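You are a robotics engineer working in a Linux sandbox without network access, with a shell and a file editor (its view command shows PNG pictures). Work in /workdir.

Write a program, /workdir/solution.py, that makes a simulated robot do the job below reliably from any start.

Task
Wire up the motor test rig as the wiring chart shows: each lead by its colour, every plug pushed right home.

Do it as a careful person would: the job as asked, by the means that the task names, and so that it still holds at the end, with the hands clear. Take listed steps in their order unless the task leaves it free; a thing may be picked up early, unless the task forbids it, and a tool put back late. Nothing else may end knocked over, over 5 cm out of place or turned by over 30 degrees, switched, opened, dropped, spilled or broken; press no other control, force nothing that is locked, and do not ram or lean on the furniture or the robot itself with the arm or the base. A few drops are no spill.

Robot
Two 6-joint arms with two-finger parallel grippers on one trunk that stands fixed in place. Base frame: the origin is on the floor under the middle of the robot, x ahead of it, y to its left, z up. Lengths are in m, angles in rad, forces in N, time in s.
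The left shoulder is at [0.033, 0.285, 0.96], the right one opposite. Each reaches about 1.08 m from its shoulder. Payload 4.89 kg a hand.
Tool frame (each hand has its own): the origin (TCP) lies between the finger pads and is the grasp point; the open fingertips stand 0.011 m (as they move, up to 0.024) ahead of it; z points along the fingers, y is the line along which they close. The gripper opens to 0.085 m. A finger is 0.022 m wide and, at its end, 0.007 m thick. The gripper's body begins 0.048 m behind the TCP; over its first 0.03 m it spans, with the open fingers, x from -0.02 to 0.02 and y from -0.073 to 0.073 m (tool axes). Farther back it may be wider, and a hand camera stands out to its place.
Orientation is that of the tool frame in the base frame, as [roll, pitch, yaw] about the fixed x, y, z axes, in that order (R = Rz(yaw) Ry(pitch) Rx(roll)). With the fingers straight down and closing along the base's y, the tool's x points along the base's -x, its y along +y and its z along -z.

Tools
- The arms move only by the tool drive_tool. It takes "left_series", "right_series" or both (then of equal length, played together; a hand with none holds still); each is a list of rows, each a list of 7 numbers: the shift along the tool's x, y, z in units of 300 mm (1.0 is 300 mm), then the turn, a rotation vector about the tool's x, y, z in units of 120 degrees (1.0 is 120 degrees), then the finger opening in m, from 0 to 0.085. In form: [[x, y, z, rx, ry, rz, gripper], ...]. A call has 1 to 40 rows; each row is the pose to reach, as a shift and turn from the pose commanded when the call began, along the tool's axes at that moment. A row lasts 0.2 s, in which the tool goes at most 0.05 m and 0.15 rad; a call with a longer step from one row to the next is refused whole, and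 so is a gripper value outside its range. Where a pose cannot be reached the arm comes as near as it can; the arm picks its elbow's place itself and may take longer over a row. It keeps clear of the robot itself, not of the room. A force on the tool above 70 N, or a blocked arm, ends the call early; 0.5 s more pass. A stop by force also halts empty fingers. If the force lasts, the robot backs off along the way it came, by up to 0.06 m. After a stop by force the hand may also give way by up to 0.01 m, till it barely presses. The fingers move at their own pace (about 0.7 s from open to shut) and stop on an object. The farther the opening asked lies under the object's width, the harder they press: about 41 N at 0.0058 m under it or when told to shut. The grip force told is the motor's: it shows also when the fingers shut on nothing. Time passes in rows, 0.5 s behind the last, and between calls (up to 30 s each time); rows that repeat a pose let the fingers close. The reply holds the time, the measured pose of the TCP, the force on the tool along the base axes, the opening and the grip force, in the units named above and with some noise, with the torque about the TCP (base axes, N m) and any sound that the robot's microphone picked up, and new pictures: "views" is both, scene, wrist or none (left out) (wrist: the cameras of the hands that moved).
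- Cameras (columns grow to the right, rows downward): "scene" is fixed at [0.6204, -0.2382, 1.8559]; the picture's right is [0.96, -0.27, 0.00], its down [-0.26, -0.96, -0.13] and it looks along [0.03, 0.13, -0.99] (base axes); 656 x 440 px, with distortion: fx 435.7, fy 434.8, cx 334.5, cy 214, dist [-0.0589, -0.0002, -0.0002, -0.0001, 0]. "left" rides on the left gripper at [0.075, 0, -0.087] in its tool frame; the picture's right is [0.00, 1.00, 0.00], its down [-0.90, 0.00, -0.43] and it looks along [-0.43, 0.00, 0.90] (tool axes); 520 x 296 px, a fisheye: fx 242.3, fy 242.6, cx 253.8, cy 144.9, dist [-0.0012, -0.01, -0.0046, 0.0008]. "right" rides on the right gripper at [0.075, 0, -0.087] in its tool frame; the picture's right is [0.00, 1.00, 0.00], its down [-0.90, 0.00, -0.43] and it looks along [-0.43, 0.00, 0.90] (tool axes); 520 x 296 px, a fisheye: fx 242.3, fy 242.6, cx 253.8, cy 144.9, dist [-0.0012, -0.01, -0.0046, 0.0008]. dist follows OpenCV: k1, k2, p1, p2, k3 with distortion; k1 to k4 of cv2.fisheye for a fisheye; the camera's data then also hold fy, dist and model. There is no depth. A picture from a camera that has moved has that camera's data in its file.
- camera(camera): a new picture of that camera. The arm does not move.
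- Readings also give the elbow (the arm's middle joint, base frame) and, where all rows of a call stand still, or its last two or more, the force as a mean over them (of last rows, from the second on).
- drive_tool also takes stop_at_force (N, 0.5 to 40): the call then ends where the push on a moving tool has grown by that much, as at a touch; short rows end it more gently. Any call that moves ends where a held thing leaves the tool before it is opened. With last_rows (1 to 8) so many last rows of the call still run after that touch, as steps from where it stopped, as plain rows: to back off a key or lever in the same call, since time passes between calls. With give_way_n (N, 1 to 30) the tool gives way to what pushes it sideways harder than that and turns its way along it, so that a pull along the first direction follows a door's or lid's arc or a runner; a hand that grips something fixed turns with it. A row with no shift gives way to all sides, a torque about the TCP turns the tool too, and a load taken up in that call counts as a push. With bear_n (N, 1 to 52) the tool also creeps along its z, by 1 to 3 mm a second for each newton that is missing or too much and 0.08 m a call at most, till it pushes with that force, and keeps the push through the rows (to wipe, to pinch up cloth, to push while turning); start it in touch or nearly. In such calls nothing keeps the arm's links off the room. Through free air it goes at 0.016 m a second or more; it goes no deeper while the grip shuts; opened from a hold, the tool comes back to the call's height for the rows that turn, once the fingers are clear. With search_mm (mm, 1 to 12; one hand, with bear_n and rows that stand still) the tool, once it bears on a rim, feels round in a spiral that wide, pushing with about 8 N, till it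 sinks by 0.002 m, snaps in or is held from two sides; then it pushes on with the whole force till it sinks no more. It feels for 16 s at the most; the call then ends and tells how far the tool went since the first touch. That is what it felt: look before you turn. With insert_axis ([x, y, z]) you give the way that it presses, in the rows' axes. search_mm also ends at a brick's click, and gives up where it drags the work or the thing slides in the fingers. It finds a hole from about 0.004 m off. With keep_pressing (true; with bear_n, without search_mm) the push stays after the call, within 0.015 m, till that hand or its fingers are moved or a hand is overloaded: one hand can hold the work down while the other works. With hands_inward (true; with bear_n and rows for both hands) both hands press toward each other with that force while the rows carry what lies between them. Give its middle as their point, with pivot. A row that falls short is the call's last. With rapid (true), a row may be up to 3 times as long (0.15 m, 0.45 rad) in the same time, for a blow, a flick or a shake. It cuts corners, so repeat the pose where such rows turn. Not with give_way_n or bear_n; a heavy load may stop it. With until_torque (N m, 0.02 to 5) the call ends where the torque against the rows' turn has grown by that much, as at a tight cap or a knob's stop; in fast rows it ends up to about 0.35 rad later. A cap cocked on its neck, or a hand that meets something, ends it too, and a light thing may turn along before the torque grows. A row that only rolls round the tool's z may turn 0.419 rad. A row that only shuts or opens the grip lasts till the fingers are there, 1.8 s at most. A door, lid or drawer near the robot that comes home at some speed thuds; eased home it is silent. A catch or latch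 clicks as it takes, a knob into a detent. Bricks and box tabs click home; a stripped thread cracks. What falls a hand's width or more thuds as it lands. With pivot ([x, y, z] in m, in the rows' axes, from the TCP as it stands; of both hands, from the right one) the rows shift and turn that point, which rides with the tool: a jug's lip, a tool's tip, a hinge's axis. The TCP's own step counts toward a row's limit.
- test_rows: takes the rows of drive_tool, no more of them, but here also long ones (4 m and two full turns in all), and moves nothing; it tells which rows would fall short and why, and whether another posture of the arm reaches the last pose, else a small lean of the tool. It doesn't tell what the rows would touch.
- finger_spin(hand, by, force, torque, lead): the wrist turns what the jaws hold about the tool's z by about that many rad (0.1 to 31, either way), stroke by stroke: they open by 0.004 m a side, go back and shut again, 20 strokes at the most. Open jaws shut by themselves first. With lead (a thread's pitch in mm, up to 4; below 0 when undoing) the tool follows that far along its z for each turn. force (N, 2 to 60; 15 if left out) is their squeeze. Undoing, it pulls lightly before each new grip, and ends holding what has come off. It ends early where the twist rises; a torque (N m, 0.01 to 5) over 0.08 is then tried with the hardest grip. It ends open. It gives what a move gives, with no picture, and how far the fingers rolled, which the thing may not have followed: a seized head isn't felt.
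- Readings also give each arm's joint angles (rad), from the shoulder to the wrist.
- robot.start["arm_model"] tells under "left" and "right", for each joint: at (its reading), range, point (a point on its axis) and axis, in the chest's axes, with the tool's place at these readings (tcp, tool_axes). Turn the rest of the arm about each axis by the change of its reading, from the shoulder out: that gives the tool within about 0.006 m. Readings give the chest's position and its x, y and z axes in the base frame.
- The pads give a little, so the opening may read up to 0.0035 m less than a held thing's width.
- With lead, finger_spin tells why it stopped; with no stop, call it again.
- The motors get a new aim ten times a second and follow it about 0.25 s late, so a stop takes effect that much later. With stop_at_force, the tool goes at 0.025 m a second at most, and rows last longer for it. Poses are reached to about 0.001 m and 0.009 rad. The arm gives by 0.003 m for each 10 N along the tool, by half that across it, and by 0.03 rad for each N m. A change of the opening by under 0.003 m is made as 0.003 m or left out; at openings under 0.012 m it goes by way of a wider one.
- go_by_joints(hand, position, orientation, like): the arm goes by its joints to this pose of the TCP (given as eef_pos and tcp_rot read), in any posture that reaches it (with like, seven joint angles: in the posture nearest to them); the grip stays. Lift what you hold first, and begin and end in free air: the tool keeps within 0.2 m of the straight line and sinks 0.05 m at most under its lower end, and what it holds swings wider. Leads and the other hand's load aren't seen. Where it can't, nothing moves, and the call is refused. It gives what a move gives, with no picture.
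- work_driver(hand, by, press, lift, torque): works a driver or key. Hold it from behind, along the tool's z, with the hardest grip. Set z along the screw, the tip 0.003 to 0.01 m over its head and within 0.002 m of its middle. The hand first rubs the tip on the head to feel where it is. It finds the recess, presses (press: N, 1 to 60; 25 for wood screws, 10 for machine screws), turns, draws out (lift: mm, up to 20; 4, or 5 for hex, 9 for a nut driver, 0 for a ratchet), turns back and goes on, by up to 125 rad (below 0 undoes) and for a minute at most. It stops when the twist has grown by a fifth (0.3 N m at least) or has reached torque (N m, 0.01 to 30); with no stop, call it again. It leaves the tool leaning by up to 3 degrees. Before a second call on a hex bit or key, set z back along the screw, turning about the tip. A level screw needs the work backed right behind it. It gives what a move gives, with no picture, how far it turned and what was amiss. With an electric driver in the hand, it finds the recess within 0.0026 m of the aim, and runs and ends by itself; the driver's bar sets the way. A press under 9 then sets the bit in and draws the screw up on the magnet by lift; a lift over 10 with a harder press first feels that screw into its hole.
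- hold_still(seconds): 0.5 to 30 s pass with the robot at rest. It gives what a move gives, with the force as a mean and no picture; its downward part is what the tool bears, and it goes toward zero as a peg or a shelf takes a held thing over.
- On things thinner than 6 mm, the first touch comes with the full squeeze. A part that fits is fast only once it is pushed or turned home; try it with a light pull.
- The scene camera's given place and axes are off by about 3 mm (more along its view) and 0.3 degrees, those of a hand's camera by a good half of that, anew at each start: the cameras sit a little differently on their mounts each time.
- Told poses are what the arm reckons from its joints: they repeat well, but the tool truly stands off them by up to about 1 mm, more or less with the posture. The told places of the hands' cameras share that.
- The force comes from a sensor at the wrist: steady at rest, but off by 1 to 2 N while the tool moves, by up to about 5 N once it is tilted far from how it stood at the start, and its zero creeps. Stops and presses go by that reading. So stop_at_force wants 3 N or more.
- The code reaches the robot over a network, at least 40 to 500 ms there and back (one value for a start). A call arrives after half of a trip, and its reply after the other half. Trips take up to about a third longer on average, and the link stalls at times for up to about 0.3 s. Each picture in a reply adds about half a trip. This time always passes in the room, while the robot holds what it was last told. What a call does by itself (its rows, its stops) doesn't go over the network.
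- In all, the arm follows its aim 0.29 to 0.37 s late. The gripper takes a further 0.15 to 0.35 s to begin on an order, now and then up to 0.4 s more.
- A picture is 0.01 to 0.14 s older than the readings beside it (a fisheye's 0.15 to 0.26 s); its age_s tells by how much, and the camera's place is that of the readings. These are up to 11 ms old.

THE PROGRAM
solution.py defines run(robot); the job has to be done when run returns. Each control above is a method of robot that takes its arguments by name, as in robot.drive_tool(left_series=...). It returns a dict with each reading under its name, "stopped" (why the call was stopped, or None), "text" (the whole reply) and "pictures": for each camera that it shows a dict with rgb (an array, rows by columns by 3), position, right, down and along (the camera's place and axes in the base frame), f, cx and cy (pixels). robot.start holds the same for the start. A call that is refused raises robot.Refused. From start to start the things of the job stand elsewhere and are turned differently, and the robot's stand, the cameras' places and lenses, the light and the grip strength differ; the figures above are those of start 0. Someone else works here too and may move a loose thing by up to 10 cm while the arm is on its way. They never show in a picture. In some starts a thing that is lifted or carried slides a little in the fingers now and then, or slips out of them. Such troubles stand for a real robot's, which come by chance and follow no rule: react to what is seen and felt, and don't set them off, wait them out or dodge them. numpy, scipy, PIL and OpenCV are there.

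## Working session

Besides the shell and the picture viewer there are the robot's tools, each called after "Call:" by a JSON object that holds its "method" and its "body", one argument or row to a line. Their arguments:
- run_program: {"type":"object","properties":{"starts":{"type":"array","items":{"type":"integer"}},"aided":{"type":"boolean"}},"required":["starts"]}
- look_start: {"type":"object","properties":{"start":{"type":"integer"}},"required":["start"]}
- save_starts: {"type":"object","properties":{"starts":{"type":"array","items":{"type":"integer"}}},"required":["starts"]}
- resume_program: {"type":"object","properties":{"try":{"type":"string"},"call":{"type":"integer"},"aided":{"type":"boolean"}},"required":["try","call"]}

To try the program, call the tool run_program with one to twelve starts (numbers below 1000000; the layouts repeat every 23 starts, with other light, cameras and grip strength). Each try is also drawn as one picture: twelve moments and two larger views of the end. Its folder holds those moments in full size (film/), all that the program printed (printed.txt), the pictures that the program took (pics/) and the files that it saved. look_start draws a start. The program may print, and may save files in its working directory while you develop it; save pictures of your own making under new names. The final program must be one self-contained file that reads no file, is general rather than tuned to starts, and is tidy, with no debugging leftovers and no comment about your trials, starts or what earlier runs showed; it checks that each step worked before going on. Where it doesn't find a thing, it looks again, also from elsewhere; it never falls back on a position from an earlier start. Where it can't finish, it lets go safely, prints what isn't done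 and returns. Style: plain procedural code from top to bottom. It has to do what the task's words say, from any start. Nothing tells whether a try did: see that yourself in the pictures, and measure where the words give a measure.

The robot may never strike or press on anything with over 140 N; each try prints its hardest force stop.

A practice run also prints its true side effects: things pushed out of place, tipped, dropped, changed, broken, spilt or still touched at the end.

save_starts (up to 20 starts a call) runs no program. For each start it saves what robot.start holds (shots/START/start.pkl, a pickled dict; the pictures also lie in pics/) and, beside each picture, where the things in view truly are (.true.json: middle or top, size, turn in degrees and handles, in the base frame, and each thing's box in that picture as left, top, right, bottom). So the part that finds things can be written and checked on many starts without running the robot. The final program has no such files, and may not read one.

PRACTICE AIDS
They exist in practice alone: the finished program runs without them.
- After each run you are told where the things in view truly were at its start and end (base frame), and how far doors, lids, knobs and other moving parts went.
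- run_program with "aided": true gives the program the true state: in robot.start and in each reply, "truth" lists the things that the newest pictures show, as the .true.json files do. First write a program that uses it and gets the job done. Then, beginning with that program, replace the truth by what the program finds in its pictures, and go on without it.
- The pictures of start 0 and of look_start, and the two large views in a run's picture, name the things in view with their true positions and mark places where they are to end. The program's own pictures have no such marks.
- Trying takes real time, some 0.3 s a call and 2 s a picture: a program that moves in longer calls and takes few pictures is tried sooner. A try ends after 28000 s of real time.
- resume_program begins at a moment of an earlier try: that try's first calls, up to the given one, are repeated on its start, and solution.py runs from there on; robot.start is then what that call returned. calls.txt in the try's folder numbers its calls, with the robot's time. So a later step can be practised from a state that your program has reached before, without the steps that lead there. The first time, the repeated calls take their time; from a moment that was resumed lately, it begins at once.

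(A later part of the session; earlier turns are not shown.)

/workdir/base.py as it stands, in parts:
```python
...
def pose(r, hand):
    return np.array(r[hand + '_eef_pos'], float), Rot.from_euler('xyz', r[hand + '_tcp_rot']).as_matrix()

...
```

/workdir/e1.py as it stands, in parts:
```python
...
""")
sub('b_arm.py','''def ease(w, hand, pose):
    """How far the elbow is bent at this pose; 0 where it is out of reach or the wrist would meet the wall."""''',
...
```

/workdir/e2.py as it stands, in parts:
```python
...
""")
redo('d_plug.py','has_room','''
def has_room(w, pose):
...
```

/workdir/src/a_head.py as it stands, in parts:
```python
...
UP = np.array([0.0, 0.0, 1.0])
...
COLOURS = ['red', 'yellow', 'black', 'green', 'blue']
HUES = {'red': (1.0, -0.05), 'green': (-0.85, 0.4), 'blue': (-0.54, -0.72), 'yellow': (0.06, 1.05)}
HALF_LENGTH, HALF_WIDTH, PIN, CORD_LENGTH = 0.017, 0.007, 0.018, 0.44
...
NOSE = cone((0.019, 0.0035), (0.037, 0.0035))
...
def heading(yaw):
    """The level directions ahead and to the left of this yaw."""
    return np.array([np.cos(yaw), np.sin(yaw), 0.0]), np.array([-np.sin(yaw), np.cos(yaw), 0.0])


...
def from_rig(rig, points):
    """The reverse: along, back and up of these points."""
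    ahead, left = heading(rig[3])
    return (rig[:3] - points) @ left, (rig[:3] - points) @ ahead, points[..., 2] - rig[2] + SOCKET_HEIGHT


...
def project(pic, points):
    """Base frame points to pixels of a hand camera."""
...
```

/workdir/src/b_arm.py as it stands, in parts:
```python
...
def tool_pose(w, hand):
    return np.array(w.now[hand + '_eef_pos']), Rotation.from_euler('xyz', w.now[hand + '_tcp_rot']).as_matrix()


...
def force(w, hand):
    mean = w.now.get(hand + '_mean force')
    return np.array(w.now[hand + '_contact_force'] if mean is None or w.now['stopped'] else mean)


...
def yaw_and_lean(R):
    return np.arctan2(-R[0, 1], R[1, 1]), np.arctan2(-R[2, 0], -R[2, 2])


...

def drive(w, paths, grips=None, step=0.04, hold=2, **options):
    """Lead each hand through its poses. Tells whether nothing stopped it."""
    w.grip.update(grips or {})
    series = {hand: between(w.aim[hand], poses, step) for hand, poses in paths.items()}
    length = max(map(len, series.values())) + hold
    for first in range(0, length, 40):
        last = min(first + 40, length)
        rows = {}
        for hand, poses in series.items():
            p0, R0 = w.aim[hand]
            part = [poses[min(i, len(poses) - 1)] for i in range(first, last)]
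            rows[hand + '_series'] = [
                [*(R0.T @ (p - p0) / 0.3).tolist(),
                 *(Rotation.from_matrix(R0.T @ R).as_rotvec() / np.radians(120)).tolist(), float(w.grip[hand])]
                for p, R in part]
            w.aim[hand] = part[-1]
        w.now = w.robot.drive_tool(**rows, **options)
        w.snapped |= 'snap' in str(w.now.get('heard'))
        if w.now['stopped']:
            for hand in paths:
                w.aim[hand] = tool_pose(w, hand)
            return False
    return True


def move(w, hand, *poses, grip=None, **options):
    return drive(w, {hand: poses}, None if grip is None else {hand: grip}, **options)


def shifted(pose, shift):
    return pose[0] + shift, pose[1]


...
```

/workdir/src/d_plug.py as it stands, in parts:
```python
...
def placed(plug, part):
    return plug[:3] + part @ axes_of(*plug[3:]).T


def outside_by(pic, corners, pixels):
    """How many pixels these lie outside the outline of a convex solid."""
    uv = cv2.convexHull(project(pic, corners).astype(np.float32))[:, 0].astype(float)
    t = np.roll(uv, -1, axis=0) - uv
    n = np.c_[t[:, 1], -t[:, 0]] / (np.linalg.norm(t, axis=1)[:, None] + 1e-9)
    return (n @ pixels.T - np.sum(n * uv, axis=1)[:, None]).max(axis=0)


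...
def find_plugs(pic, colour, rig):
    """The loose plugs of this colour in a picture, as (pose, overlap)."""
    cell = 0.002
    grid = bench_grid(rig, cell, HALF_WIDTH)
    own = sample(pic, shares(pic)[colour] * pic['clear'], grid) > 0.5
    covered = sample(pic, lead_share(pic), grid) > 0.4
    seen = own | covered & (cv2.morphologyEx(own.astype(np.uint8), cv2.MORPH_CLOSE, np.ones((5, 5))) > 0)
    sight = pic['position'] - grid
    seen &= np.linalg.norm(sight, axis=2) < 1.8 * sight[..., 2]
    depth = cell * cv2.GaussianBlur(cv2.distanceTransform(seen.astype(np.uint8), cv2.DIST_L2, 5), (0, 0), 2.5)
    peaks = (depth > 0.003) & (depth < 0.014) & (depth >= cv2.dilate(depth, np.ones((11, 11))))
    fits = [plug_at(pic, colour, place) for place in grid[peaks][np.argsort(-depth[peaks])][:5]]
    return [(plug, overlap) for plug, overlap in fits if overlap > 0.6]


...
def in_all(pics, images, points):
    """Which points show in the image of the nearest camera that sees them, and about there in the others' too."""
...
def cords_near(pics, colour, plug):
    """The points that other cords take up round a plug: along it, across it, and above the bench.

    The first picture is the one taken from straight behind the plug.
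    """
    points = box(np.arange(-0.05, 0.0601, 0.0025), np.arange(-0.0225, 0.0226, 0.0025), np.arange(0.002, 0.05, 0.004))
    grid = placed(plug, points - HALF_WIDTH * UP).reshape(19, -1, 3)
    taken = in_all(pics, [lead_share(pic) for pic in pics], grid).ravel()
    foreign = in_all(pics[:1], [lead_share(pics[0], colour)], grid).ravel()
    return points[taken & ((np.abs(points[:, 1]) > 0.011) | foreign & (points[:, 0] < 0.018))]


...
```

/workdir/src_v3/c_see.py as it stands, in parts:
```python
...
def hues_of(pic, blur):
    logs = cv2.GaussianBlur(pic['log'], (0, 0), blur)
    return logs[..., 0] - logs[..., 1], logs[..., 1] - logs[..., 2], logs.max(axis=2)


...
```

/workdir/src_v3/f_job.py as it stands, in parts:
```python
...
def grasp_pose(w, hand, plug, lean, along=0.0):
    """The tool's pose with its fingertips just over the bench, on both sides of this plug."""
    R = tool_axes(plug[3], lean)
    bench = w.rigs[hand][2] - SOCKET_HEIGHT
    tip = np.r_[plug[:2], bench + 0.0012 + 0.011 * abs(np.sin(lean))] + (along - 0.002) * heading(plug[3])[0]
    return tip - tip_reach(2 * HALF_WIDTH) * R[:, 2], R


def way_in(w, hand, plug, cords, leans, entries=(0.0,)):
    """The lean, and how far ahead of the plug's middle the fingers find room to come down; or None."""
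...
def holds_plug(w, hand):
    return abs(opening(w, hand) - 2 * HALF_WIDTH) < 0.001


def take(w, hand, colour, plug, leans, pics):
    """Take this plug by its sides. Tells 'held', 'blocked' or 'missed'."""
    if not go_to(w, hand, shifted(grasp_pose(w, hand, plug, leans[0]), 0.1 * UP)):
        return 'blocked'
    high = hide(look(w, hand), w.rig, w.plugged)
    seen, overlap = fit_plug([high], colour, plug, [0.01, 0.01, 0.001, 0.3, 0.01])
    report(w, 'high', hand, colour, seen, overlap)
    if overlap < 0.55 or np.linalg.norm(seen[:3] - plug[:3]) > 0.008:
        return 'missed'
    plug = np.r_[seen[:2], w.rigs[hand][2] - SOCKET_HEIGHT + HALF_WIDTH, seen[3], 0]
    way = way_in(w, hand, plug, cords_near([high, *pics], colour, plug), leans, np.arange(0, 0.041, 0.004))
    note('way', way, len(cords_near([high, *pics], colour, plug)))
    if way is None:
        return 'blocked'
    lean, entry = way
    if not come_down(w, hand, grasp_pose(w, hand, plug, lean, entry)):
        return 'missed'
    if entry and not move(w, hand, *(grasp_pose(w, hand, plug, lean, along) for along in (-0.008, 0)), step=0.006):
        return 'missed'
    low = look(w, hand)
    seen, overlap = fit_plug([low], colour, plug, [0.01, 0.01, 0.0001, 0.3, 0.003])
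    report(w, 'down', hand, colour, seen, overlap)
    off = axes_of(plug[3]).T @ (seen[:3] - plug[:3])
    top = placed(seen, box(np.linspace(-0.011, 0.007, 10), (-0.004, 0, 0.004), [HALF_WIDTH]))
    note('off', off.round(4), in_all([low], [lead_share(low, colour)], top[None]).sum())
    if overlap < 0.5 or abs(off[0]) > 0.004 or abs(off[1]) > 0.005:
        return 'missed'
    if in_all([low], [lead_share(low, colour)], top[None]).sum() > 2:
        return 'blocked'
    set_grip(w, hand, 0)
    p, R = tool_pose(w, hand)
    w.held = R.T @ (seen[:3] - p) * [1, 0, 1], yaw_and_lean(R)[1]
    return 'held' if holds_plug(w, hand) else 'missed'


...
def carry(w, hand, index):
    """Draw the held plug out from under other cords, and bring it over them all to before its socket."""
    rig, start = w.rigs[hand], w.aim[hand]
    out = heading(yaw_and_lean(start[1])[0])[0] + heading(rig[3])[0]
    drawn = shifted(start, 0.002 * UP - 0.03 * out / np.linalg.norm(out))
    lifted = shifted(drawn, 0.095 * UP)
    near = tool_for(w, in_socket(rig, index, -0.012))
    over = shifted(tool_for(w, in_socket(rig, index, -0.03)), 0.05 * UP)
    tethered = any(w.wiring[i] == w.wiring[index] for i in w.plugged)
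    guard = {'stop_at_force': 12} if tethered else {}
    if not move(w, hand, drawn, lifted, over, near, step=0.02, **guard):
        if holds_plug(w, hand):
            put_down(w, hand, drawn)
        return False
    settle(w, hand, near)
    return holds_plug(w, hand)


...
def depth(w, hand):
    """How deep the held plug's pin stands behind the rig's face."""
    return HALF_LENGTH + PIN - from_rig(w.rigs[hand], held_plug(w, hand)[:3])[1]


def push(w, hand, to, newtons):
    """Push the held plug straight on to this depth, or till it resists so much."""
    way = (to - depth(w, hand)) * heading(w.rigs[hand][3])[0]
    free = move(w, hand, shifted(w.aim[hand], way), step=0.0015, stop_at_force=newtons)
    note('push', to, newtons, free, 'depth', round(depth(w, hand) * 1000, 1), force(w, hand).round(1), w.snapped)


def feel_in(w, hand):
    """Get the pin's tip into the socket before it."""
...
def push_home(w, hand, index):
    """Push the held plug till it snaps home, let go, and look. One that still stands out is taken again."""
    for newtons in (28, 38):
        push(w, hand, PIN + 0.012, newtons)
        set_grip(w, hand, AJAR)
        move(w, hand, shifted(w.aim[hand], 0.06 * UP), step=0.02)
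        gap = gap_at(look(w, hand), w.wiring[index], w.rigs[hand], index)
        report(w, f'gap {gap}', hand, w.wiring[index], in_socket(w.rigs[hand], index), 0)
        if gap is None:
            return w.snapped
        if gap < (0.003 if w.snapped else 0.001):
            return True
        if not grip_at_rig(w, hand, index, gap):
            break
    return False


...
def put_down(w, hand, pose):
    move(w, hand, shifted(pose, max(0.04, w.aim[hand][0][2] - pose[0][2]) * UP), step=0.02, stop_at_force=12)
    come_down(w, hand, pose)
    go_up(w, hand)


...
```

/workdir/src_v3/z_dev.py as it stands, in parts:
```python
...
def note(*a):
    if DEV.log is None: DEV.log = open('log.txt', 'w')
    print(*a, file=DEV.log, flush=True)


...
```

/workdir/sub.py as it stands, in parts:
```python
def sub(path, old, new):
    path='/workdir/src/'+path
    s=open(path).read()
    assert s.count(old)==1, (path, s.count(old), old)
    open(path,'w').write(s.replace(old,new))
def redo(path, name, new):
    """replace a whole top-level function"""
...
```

View /workdir/tmp/a.png

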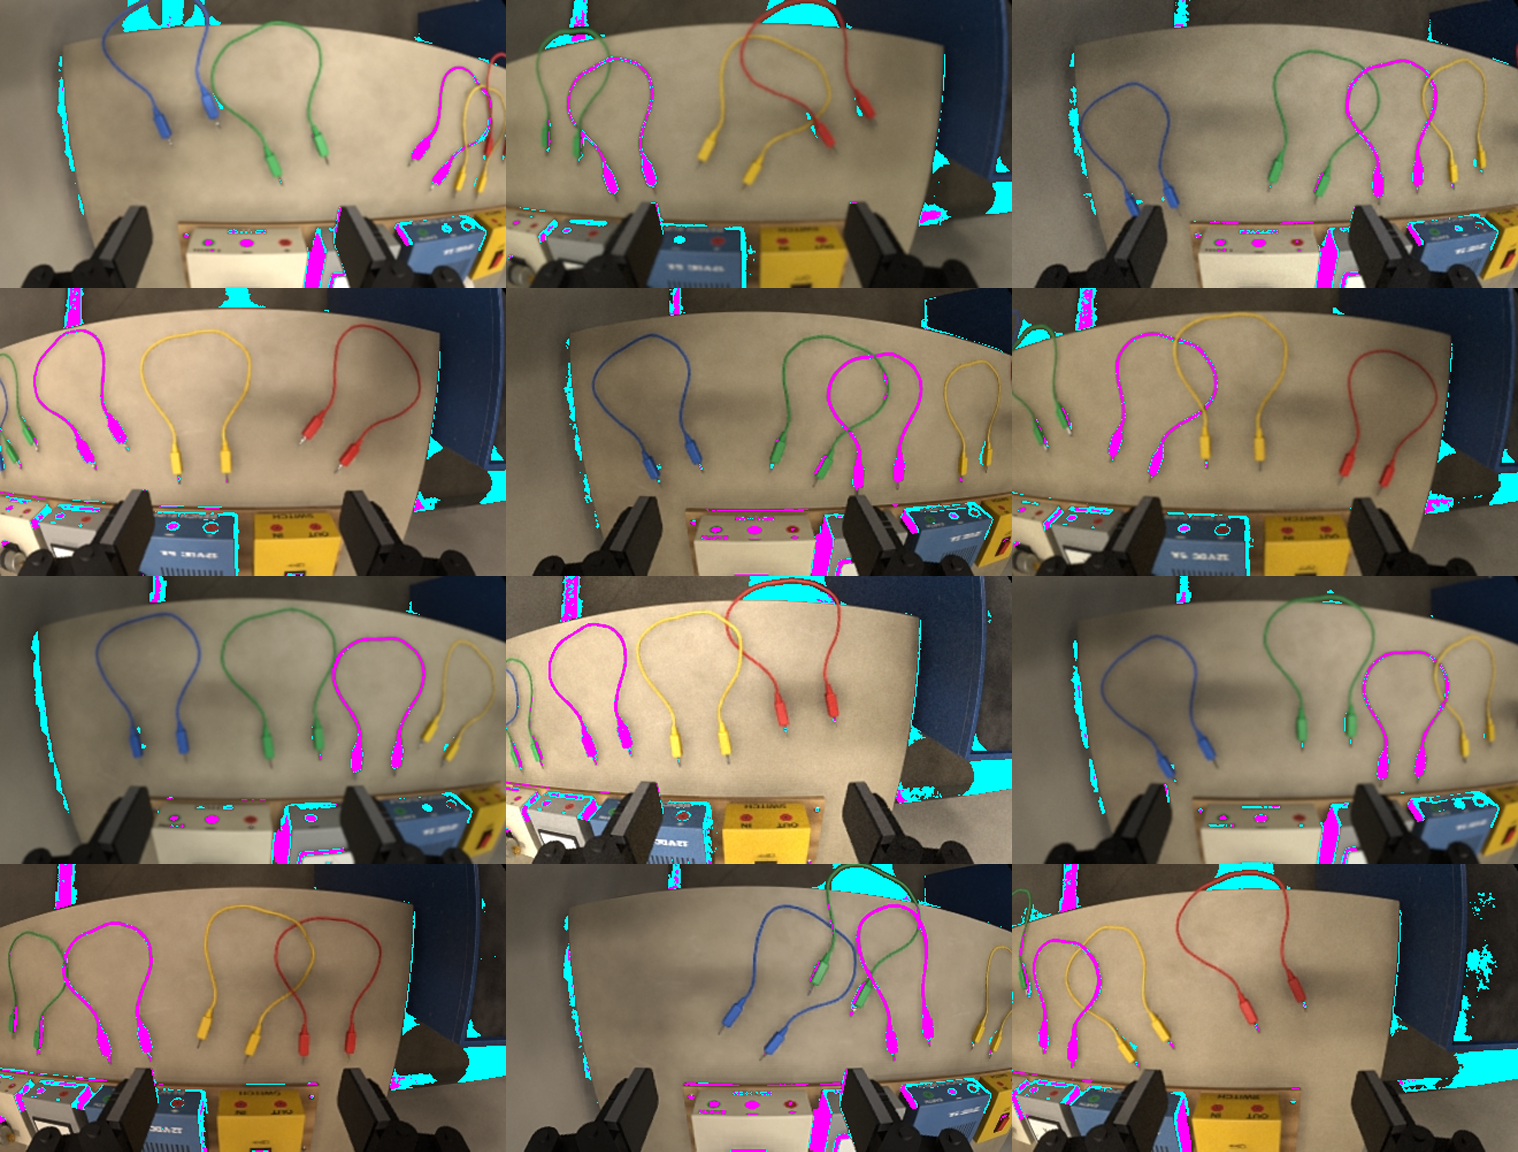

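```bash
cd /workdir && cat > e3.py <<'EOF'
from sub import *
redo('c_see.py','shares','''
def closed(image, size):
    return cv2.morphologyEx(image, cv2.MORPH_CLOSE, cv2.getStructuringElement(cv2.MORPH_ELLIPSE, (size, size)))


def shares(pic):
    """For each lead, how much each pixel looks like it, from 0 to 1. 'jet' is a black that no shadow reaches."""
    if 'shares' not in pic:
        rg, gb, light = hues_of(pic, 0.6)
        out = {}
        for colour, hue in HUES.items():
            size = np.hypot(*hue)
            along, across = (rg * hue[0] + gb * hue[1]) / size, np.abs(rg * hue[1] - gb * hue[0]) / size
            out[colour] = (np.clip(along / (0.85 * size), 0, 1)
                           * np.clip(1.6 - across / (0.07 + 0.3 * np.abs(along)), 0, 1))
        out['black'] = (np.clip((0.8 - np.exp(light - closed(light, 37))) / 0.36, 0, 1)
                        * np.clip((0.42 - np.hypot(rg + 0.05, gb + 0.17)) / 0.15, 0, 1))
        darkest = cv2.GaussianBlur(pic['log'], (0, 0), 0.6).min(axis=2)
        out['jet'] = np.clip(np.maximum(0.8 - np.exp(light - closed(darkest, 13)),
                                        0.7 - np.exp(light - closed(darkest, 25))) / 0.3, 0, 1)
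        pic['shares'] = {colour: share.astype(np.float32) for colour, share in out.items()}
    return pic['shares']
''')
redo('d_plug.py','lead_share','''
def lead_share(pic, but=None, black='black'):
    return np.max([shares(pic)[black if colour == 'black' else colour] for colour in COLOURS if colour != but], axis=0)
''')
sub('d_plug.py','''    taken = in_all(pics, [lead_share(pic) for pic in pics], grid).ravel()
    foreign = in_all(pics[:1], [lead_share(pics[0], colour)], grid).ravel()
''','''    taken = in_all(pics, [lead_share(pic, black='jet') for pic in pics], grid).ravel()
    foreign = in_all(pics[:1], [lead_share(pics[0], colour, 'jet')], grid).ravel()
    foreign &= outside_by(pics[0], placed(plug, NOSE), project(pics[0], grid.reshape(-1, 3))) > 1.5
''')
sub('b_arm.py','''        rows = {}
        for hand, poses in series.items():
            p0, R0 = w.aim[hand]
            part = [poses[min(i, len(poses) - 1)] for i in range(first, last)]
            rows[hand + '_series'] = [
                [*(R0.T @ (p - p0) / 0.3).tolist(),
                 *(Rotation.from_matrix(R0.T @ R).as_rotvec() / np.radians(120)).tolist(), float(w.grip[hand])]
                for p, R in part]
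            w.aim[hand] = part[-1]
        w.now = w.robot.drive_tool(**rows, **options)
        w.snapped |= 'snap' in str(w.now.get('heard'))
        if w.now['stopped']:
            for hand in paths:
                w.aim[hand] = tool_pose(w, hand)
            return False
    return True
''','''        parts = {hand: [poses[min(i, len(poses) - 1)] for i in range(first, last)] for hand, poses in series.items()}
        rows = {hand + '_series': [row_for(w, hand, pose) for pose in part] for hand, part in parts.items()}
        try:
            w.now = w.robot.drive_tool(**rows, **options)
        except w.robot.Refused:
            return False
        w.snapped |= 'snap' in str(w.now.get('heard'))
        for hand, part in parts.items():
            w.aim[hand] = tool_pose(w, hand) if w.now['stopped'] else part[-1]
        if w.now['stopped']:
            return False
    return True
''')
sub('b_arm.py','''def drive(w, paths,''','''def row_for(w, hand, pose):
    p, R = w.aim[hand]
    shift, turn = R.T @ (pose[0] - p), Rotation.from_matrix(R.T @ pose[1]).as_rotvec()
    return np.r_[shift / 0.3, turn / np.radians(120), w.grip[hand]].tolist()


def drive(w, paths,''')
sub('f_job.py','''    way = way_in(w, hand, plug, cords_near([high, *pics], colour, plug), leans, np.arange(0, 0.041, 0.004))
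    note('way', way, len(cords_near([high, *pics], colour, plug)))
''','''    cords = cords_near([high, *pics], colour, plug)
    way = way_in(w, hand, plug, cords, leans, np.arange(0, 0.025, 0.004))
    note('way', way, len(cords))
''')
sub('f_job.py','''    if entry and not move(w, hand, *(grasp_pose(w, hand, plug, lean, along) for along in (-0.008, 0)), step=0.006):
        return 'missed'
''','''    sweep = [grasp_pose(w, hand, plug, lean, along) for along in (-0.006, 0)]
    if entry and not move(w, hand, *sweep, step=0.004, stop_at_force=5):
        return 'blocked'
''')
sub('f_job.py','''    return 'held' if holds_plug(w, hand) else 'missed'
''','''    if holds_plug(w, hand):
        free_pin(w, hand, plug, cords[cords[:, 0] > entry + 0.01])
    return 'held' if holds_plug(w, hand) else 'missed'
''')
sub('f_job.py','''def take(w, hand, colour''','''def free_pin(w, hand, plug, cords):
    """Draw the held plug back if its pin lies under these cords, or may lie under the plugs in the rig."""
    tip = placed(plug, np.array([HALF_LENGTH + PIN, 0, 0]))
    over = (cords[:, 0] < HALF_LENGTH + PIN + 0.005) & (np.abs(cords[:, 1]) < 0.016)
    note('free', over.sum(), from_rig(w.rig, tip)[1].round(3))
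    if over.sum() > 2 or from_rig(w.rig, tip)[1] < 0.055:
        out = heading(plug[3])[0] + heading(w.rig[3])[0]
        move(w, hand, shifted(w.aim[hand], 0.002 * UP - 0.028 * out / np.linalg.norm(out)), step=0.004, stop_at_force=5)


def take(w, hand, colour''')
sub('f_job.py','''    """Draw the held plug out from under other cords, and bring it over them all to before its socket."""
    rig, start = w.rigs[hand], w.aim[hand]
    out = heading(yaw_and_lean(start[1])[0])[0] + heading(rig[3])[0]
    drawn = shifted(start, 0.002 * UP - 0.03 * out / np.linalg.norm(out))
    lifted = shifted(drawn, 0.095 * UP)
''','''    """Bring the held plug over all the cords to before its socket."""
    rig, start = w.rigs[hand], w.aim[hand]
    lifted = shifted(start, 0.095 * UP)
''')
sub('f_job.py','''    if not move(w, hand, drawn, lifted, over, near, step=0.02, **guard):
        if holds_plug(w, hand):
            put_down(w, hand, drawn)
''','''    if not move(w, hand, lifted, over, near, step=0.02, **guard):
        if holds_plug(w, hand):
            put_down(w, hand, start)
''')
sub('f_job.py','''    note('push', to, newtons, free, 'depth', round(depth(w, hand) * 1000, 1), force(w, hand).round(1), w.snapped)
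''','''    note('push', to, newtons, free, 'depth', round(depth(w, hand) * 1000, 1), force(w, hand).round(1), w.snapped)
    if free and np.linalg.norm(force(w, hand)) > 12:
        move(w, hand, tool_pose(w, hand))
''')
sub('f_job.py','''    """Push the held plug straight on to this depth, or till it resists so much."""''','''    """Push the held plug straight on to this depth, or till it resists so much; then ease off."""''')
sub('f_job.py',"push(w, hand, PIN + 0.012, newtons)","push(w, hand, PIN + 0.0045 * newtons / 10, newtons)")
EOF
python3 e3.py && ./build.sh && python3 t26.py; grep -h "^off" runs/010_*/log.txt | awk '{print $NF}' | sort | uniq -c
```

```text
     62 0
      1 2
```

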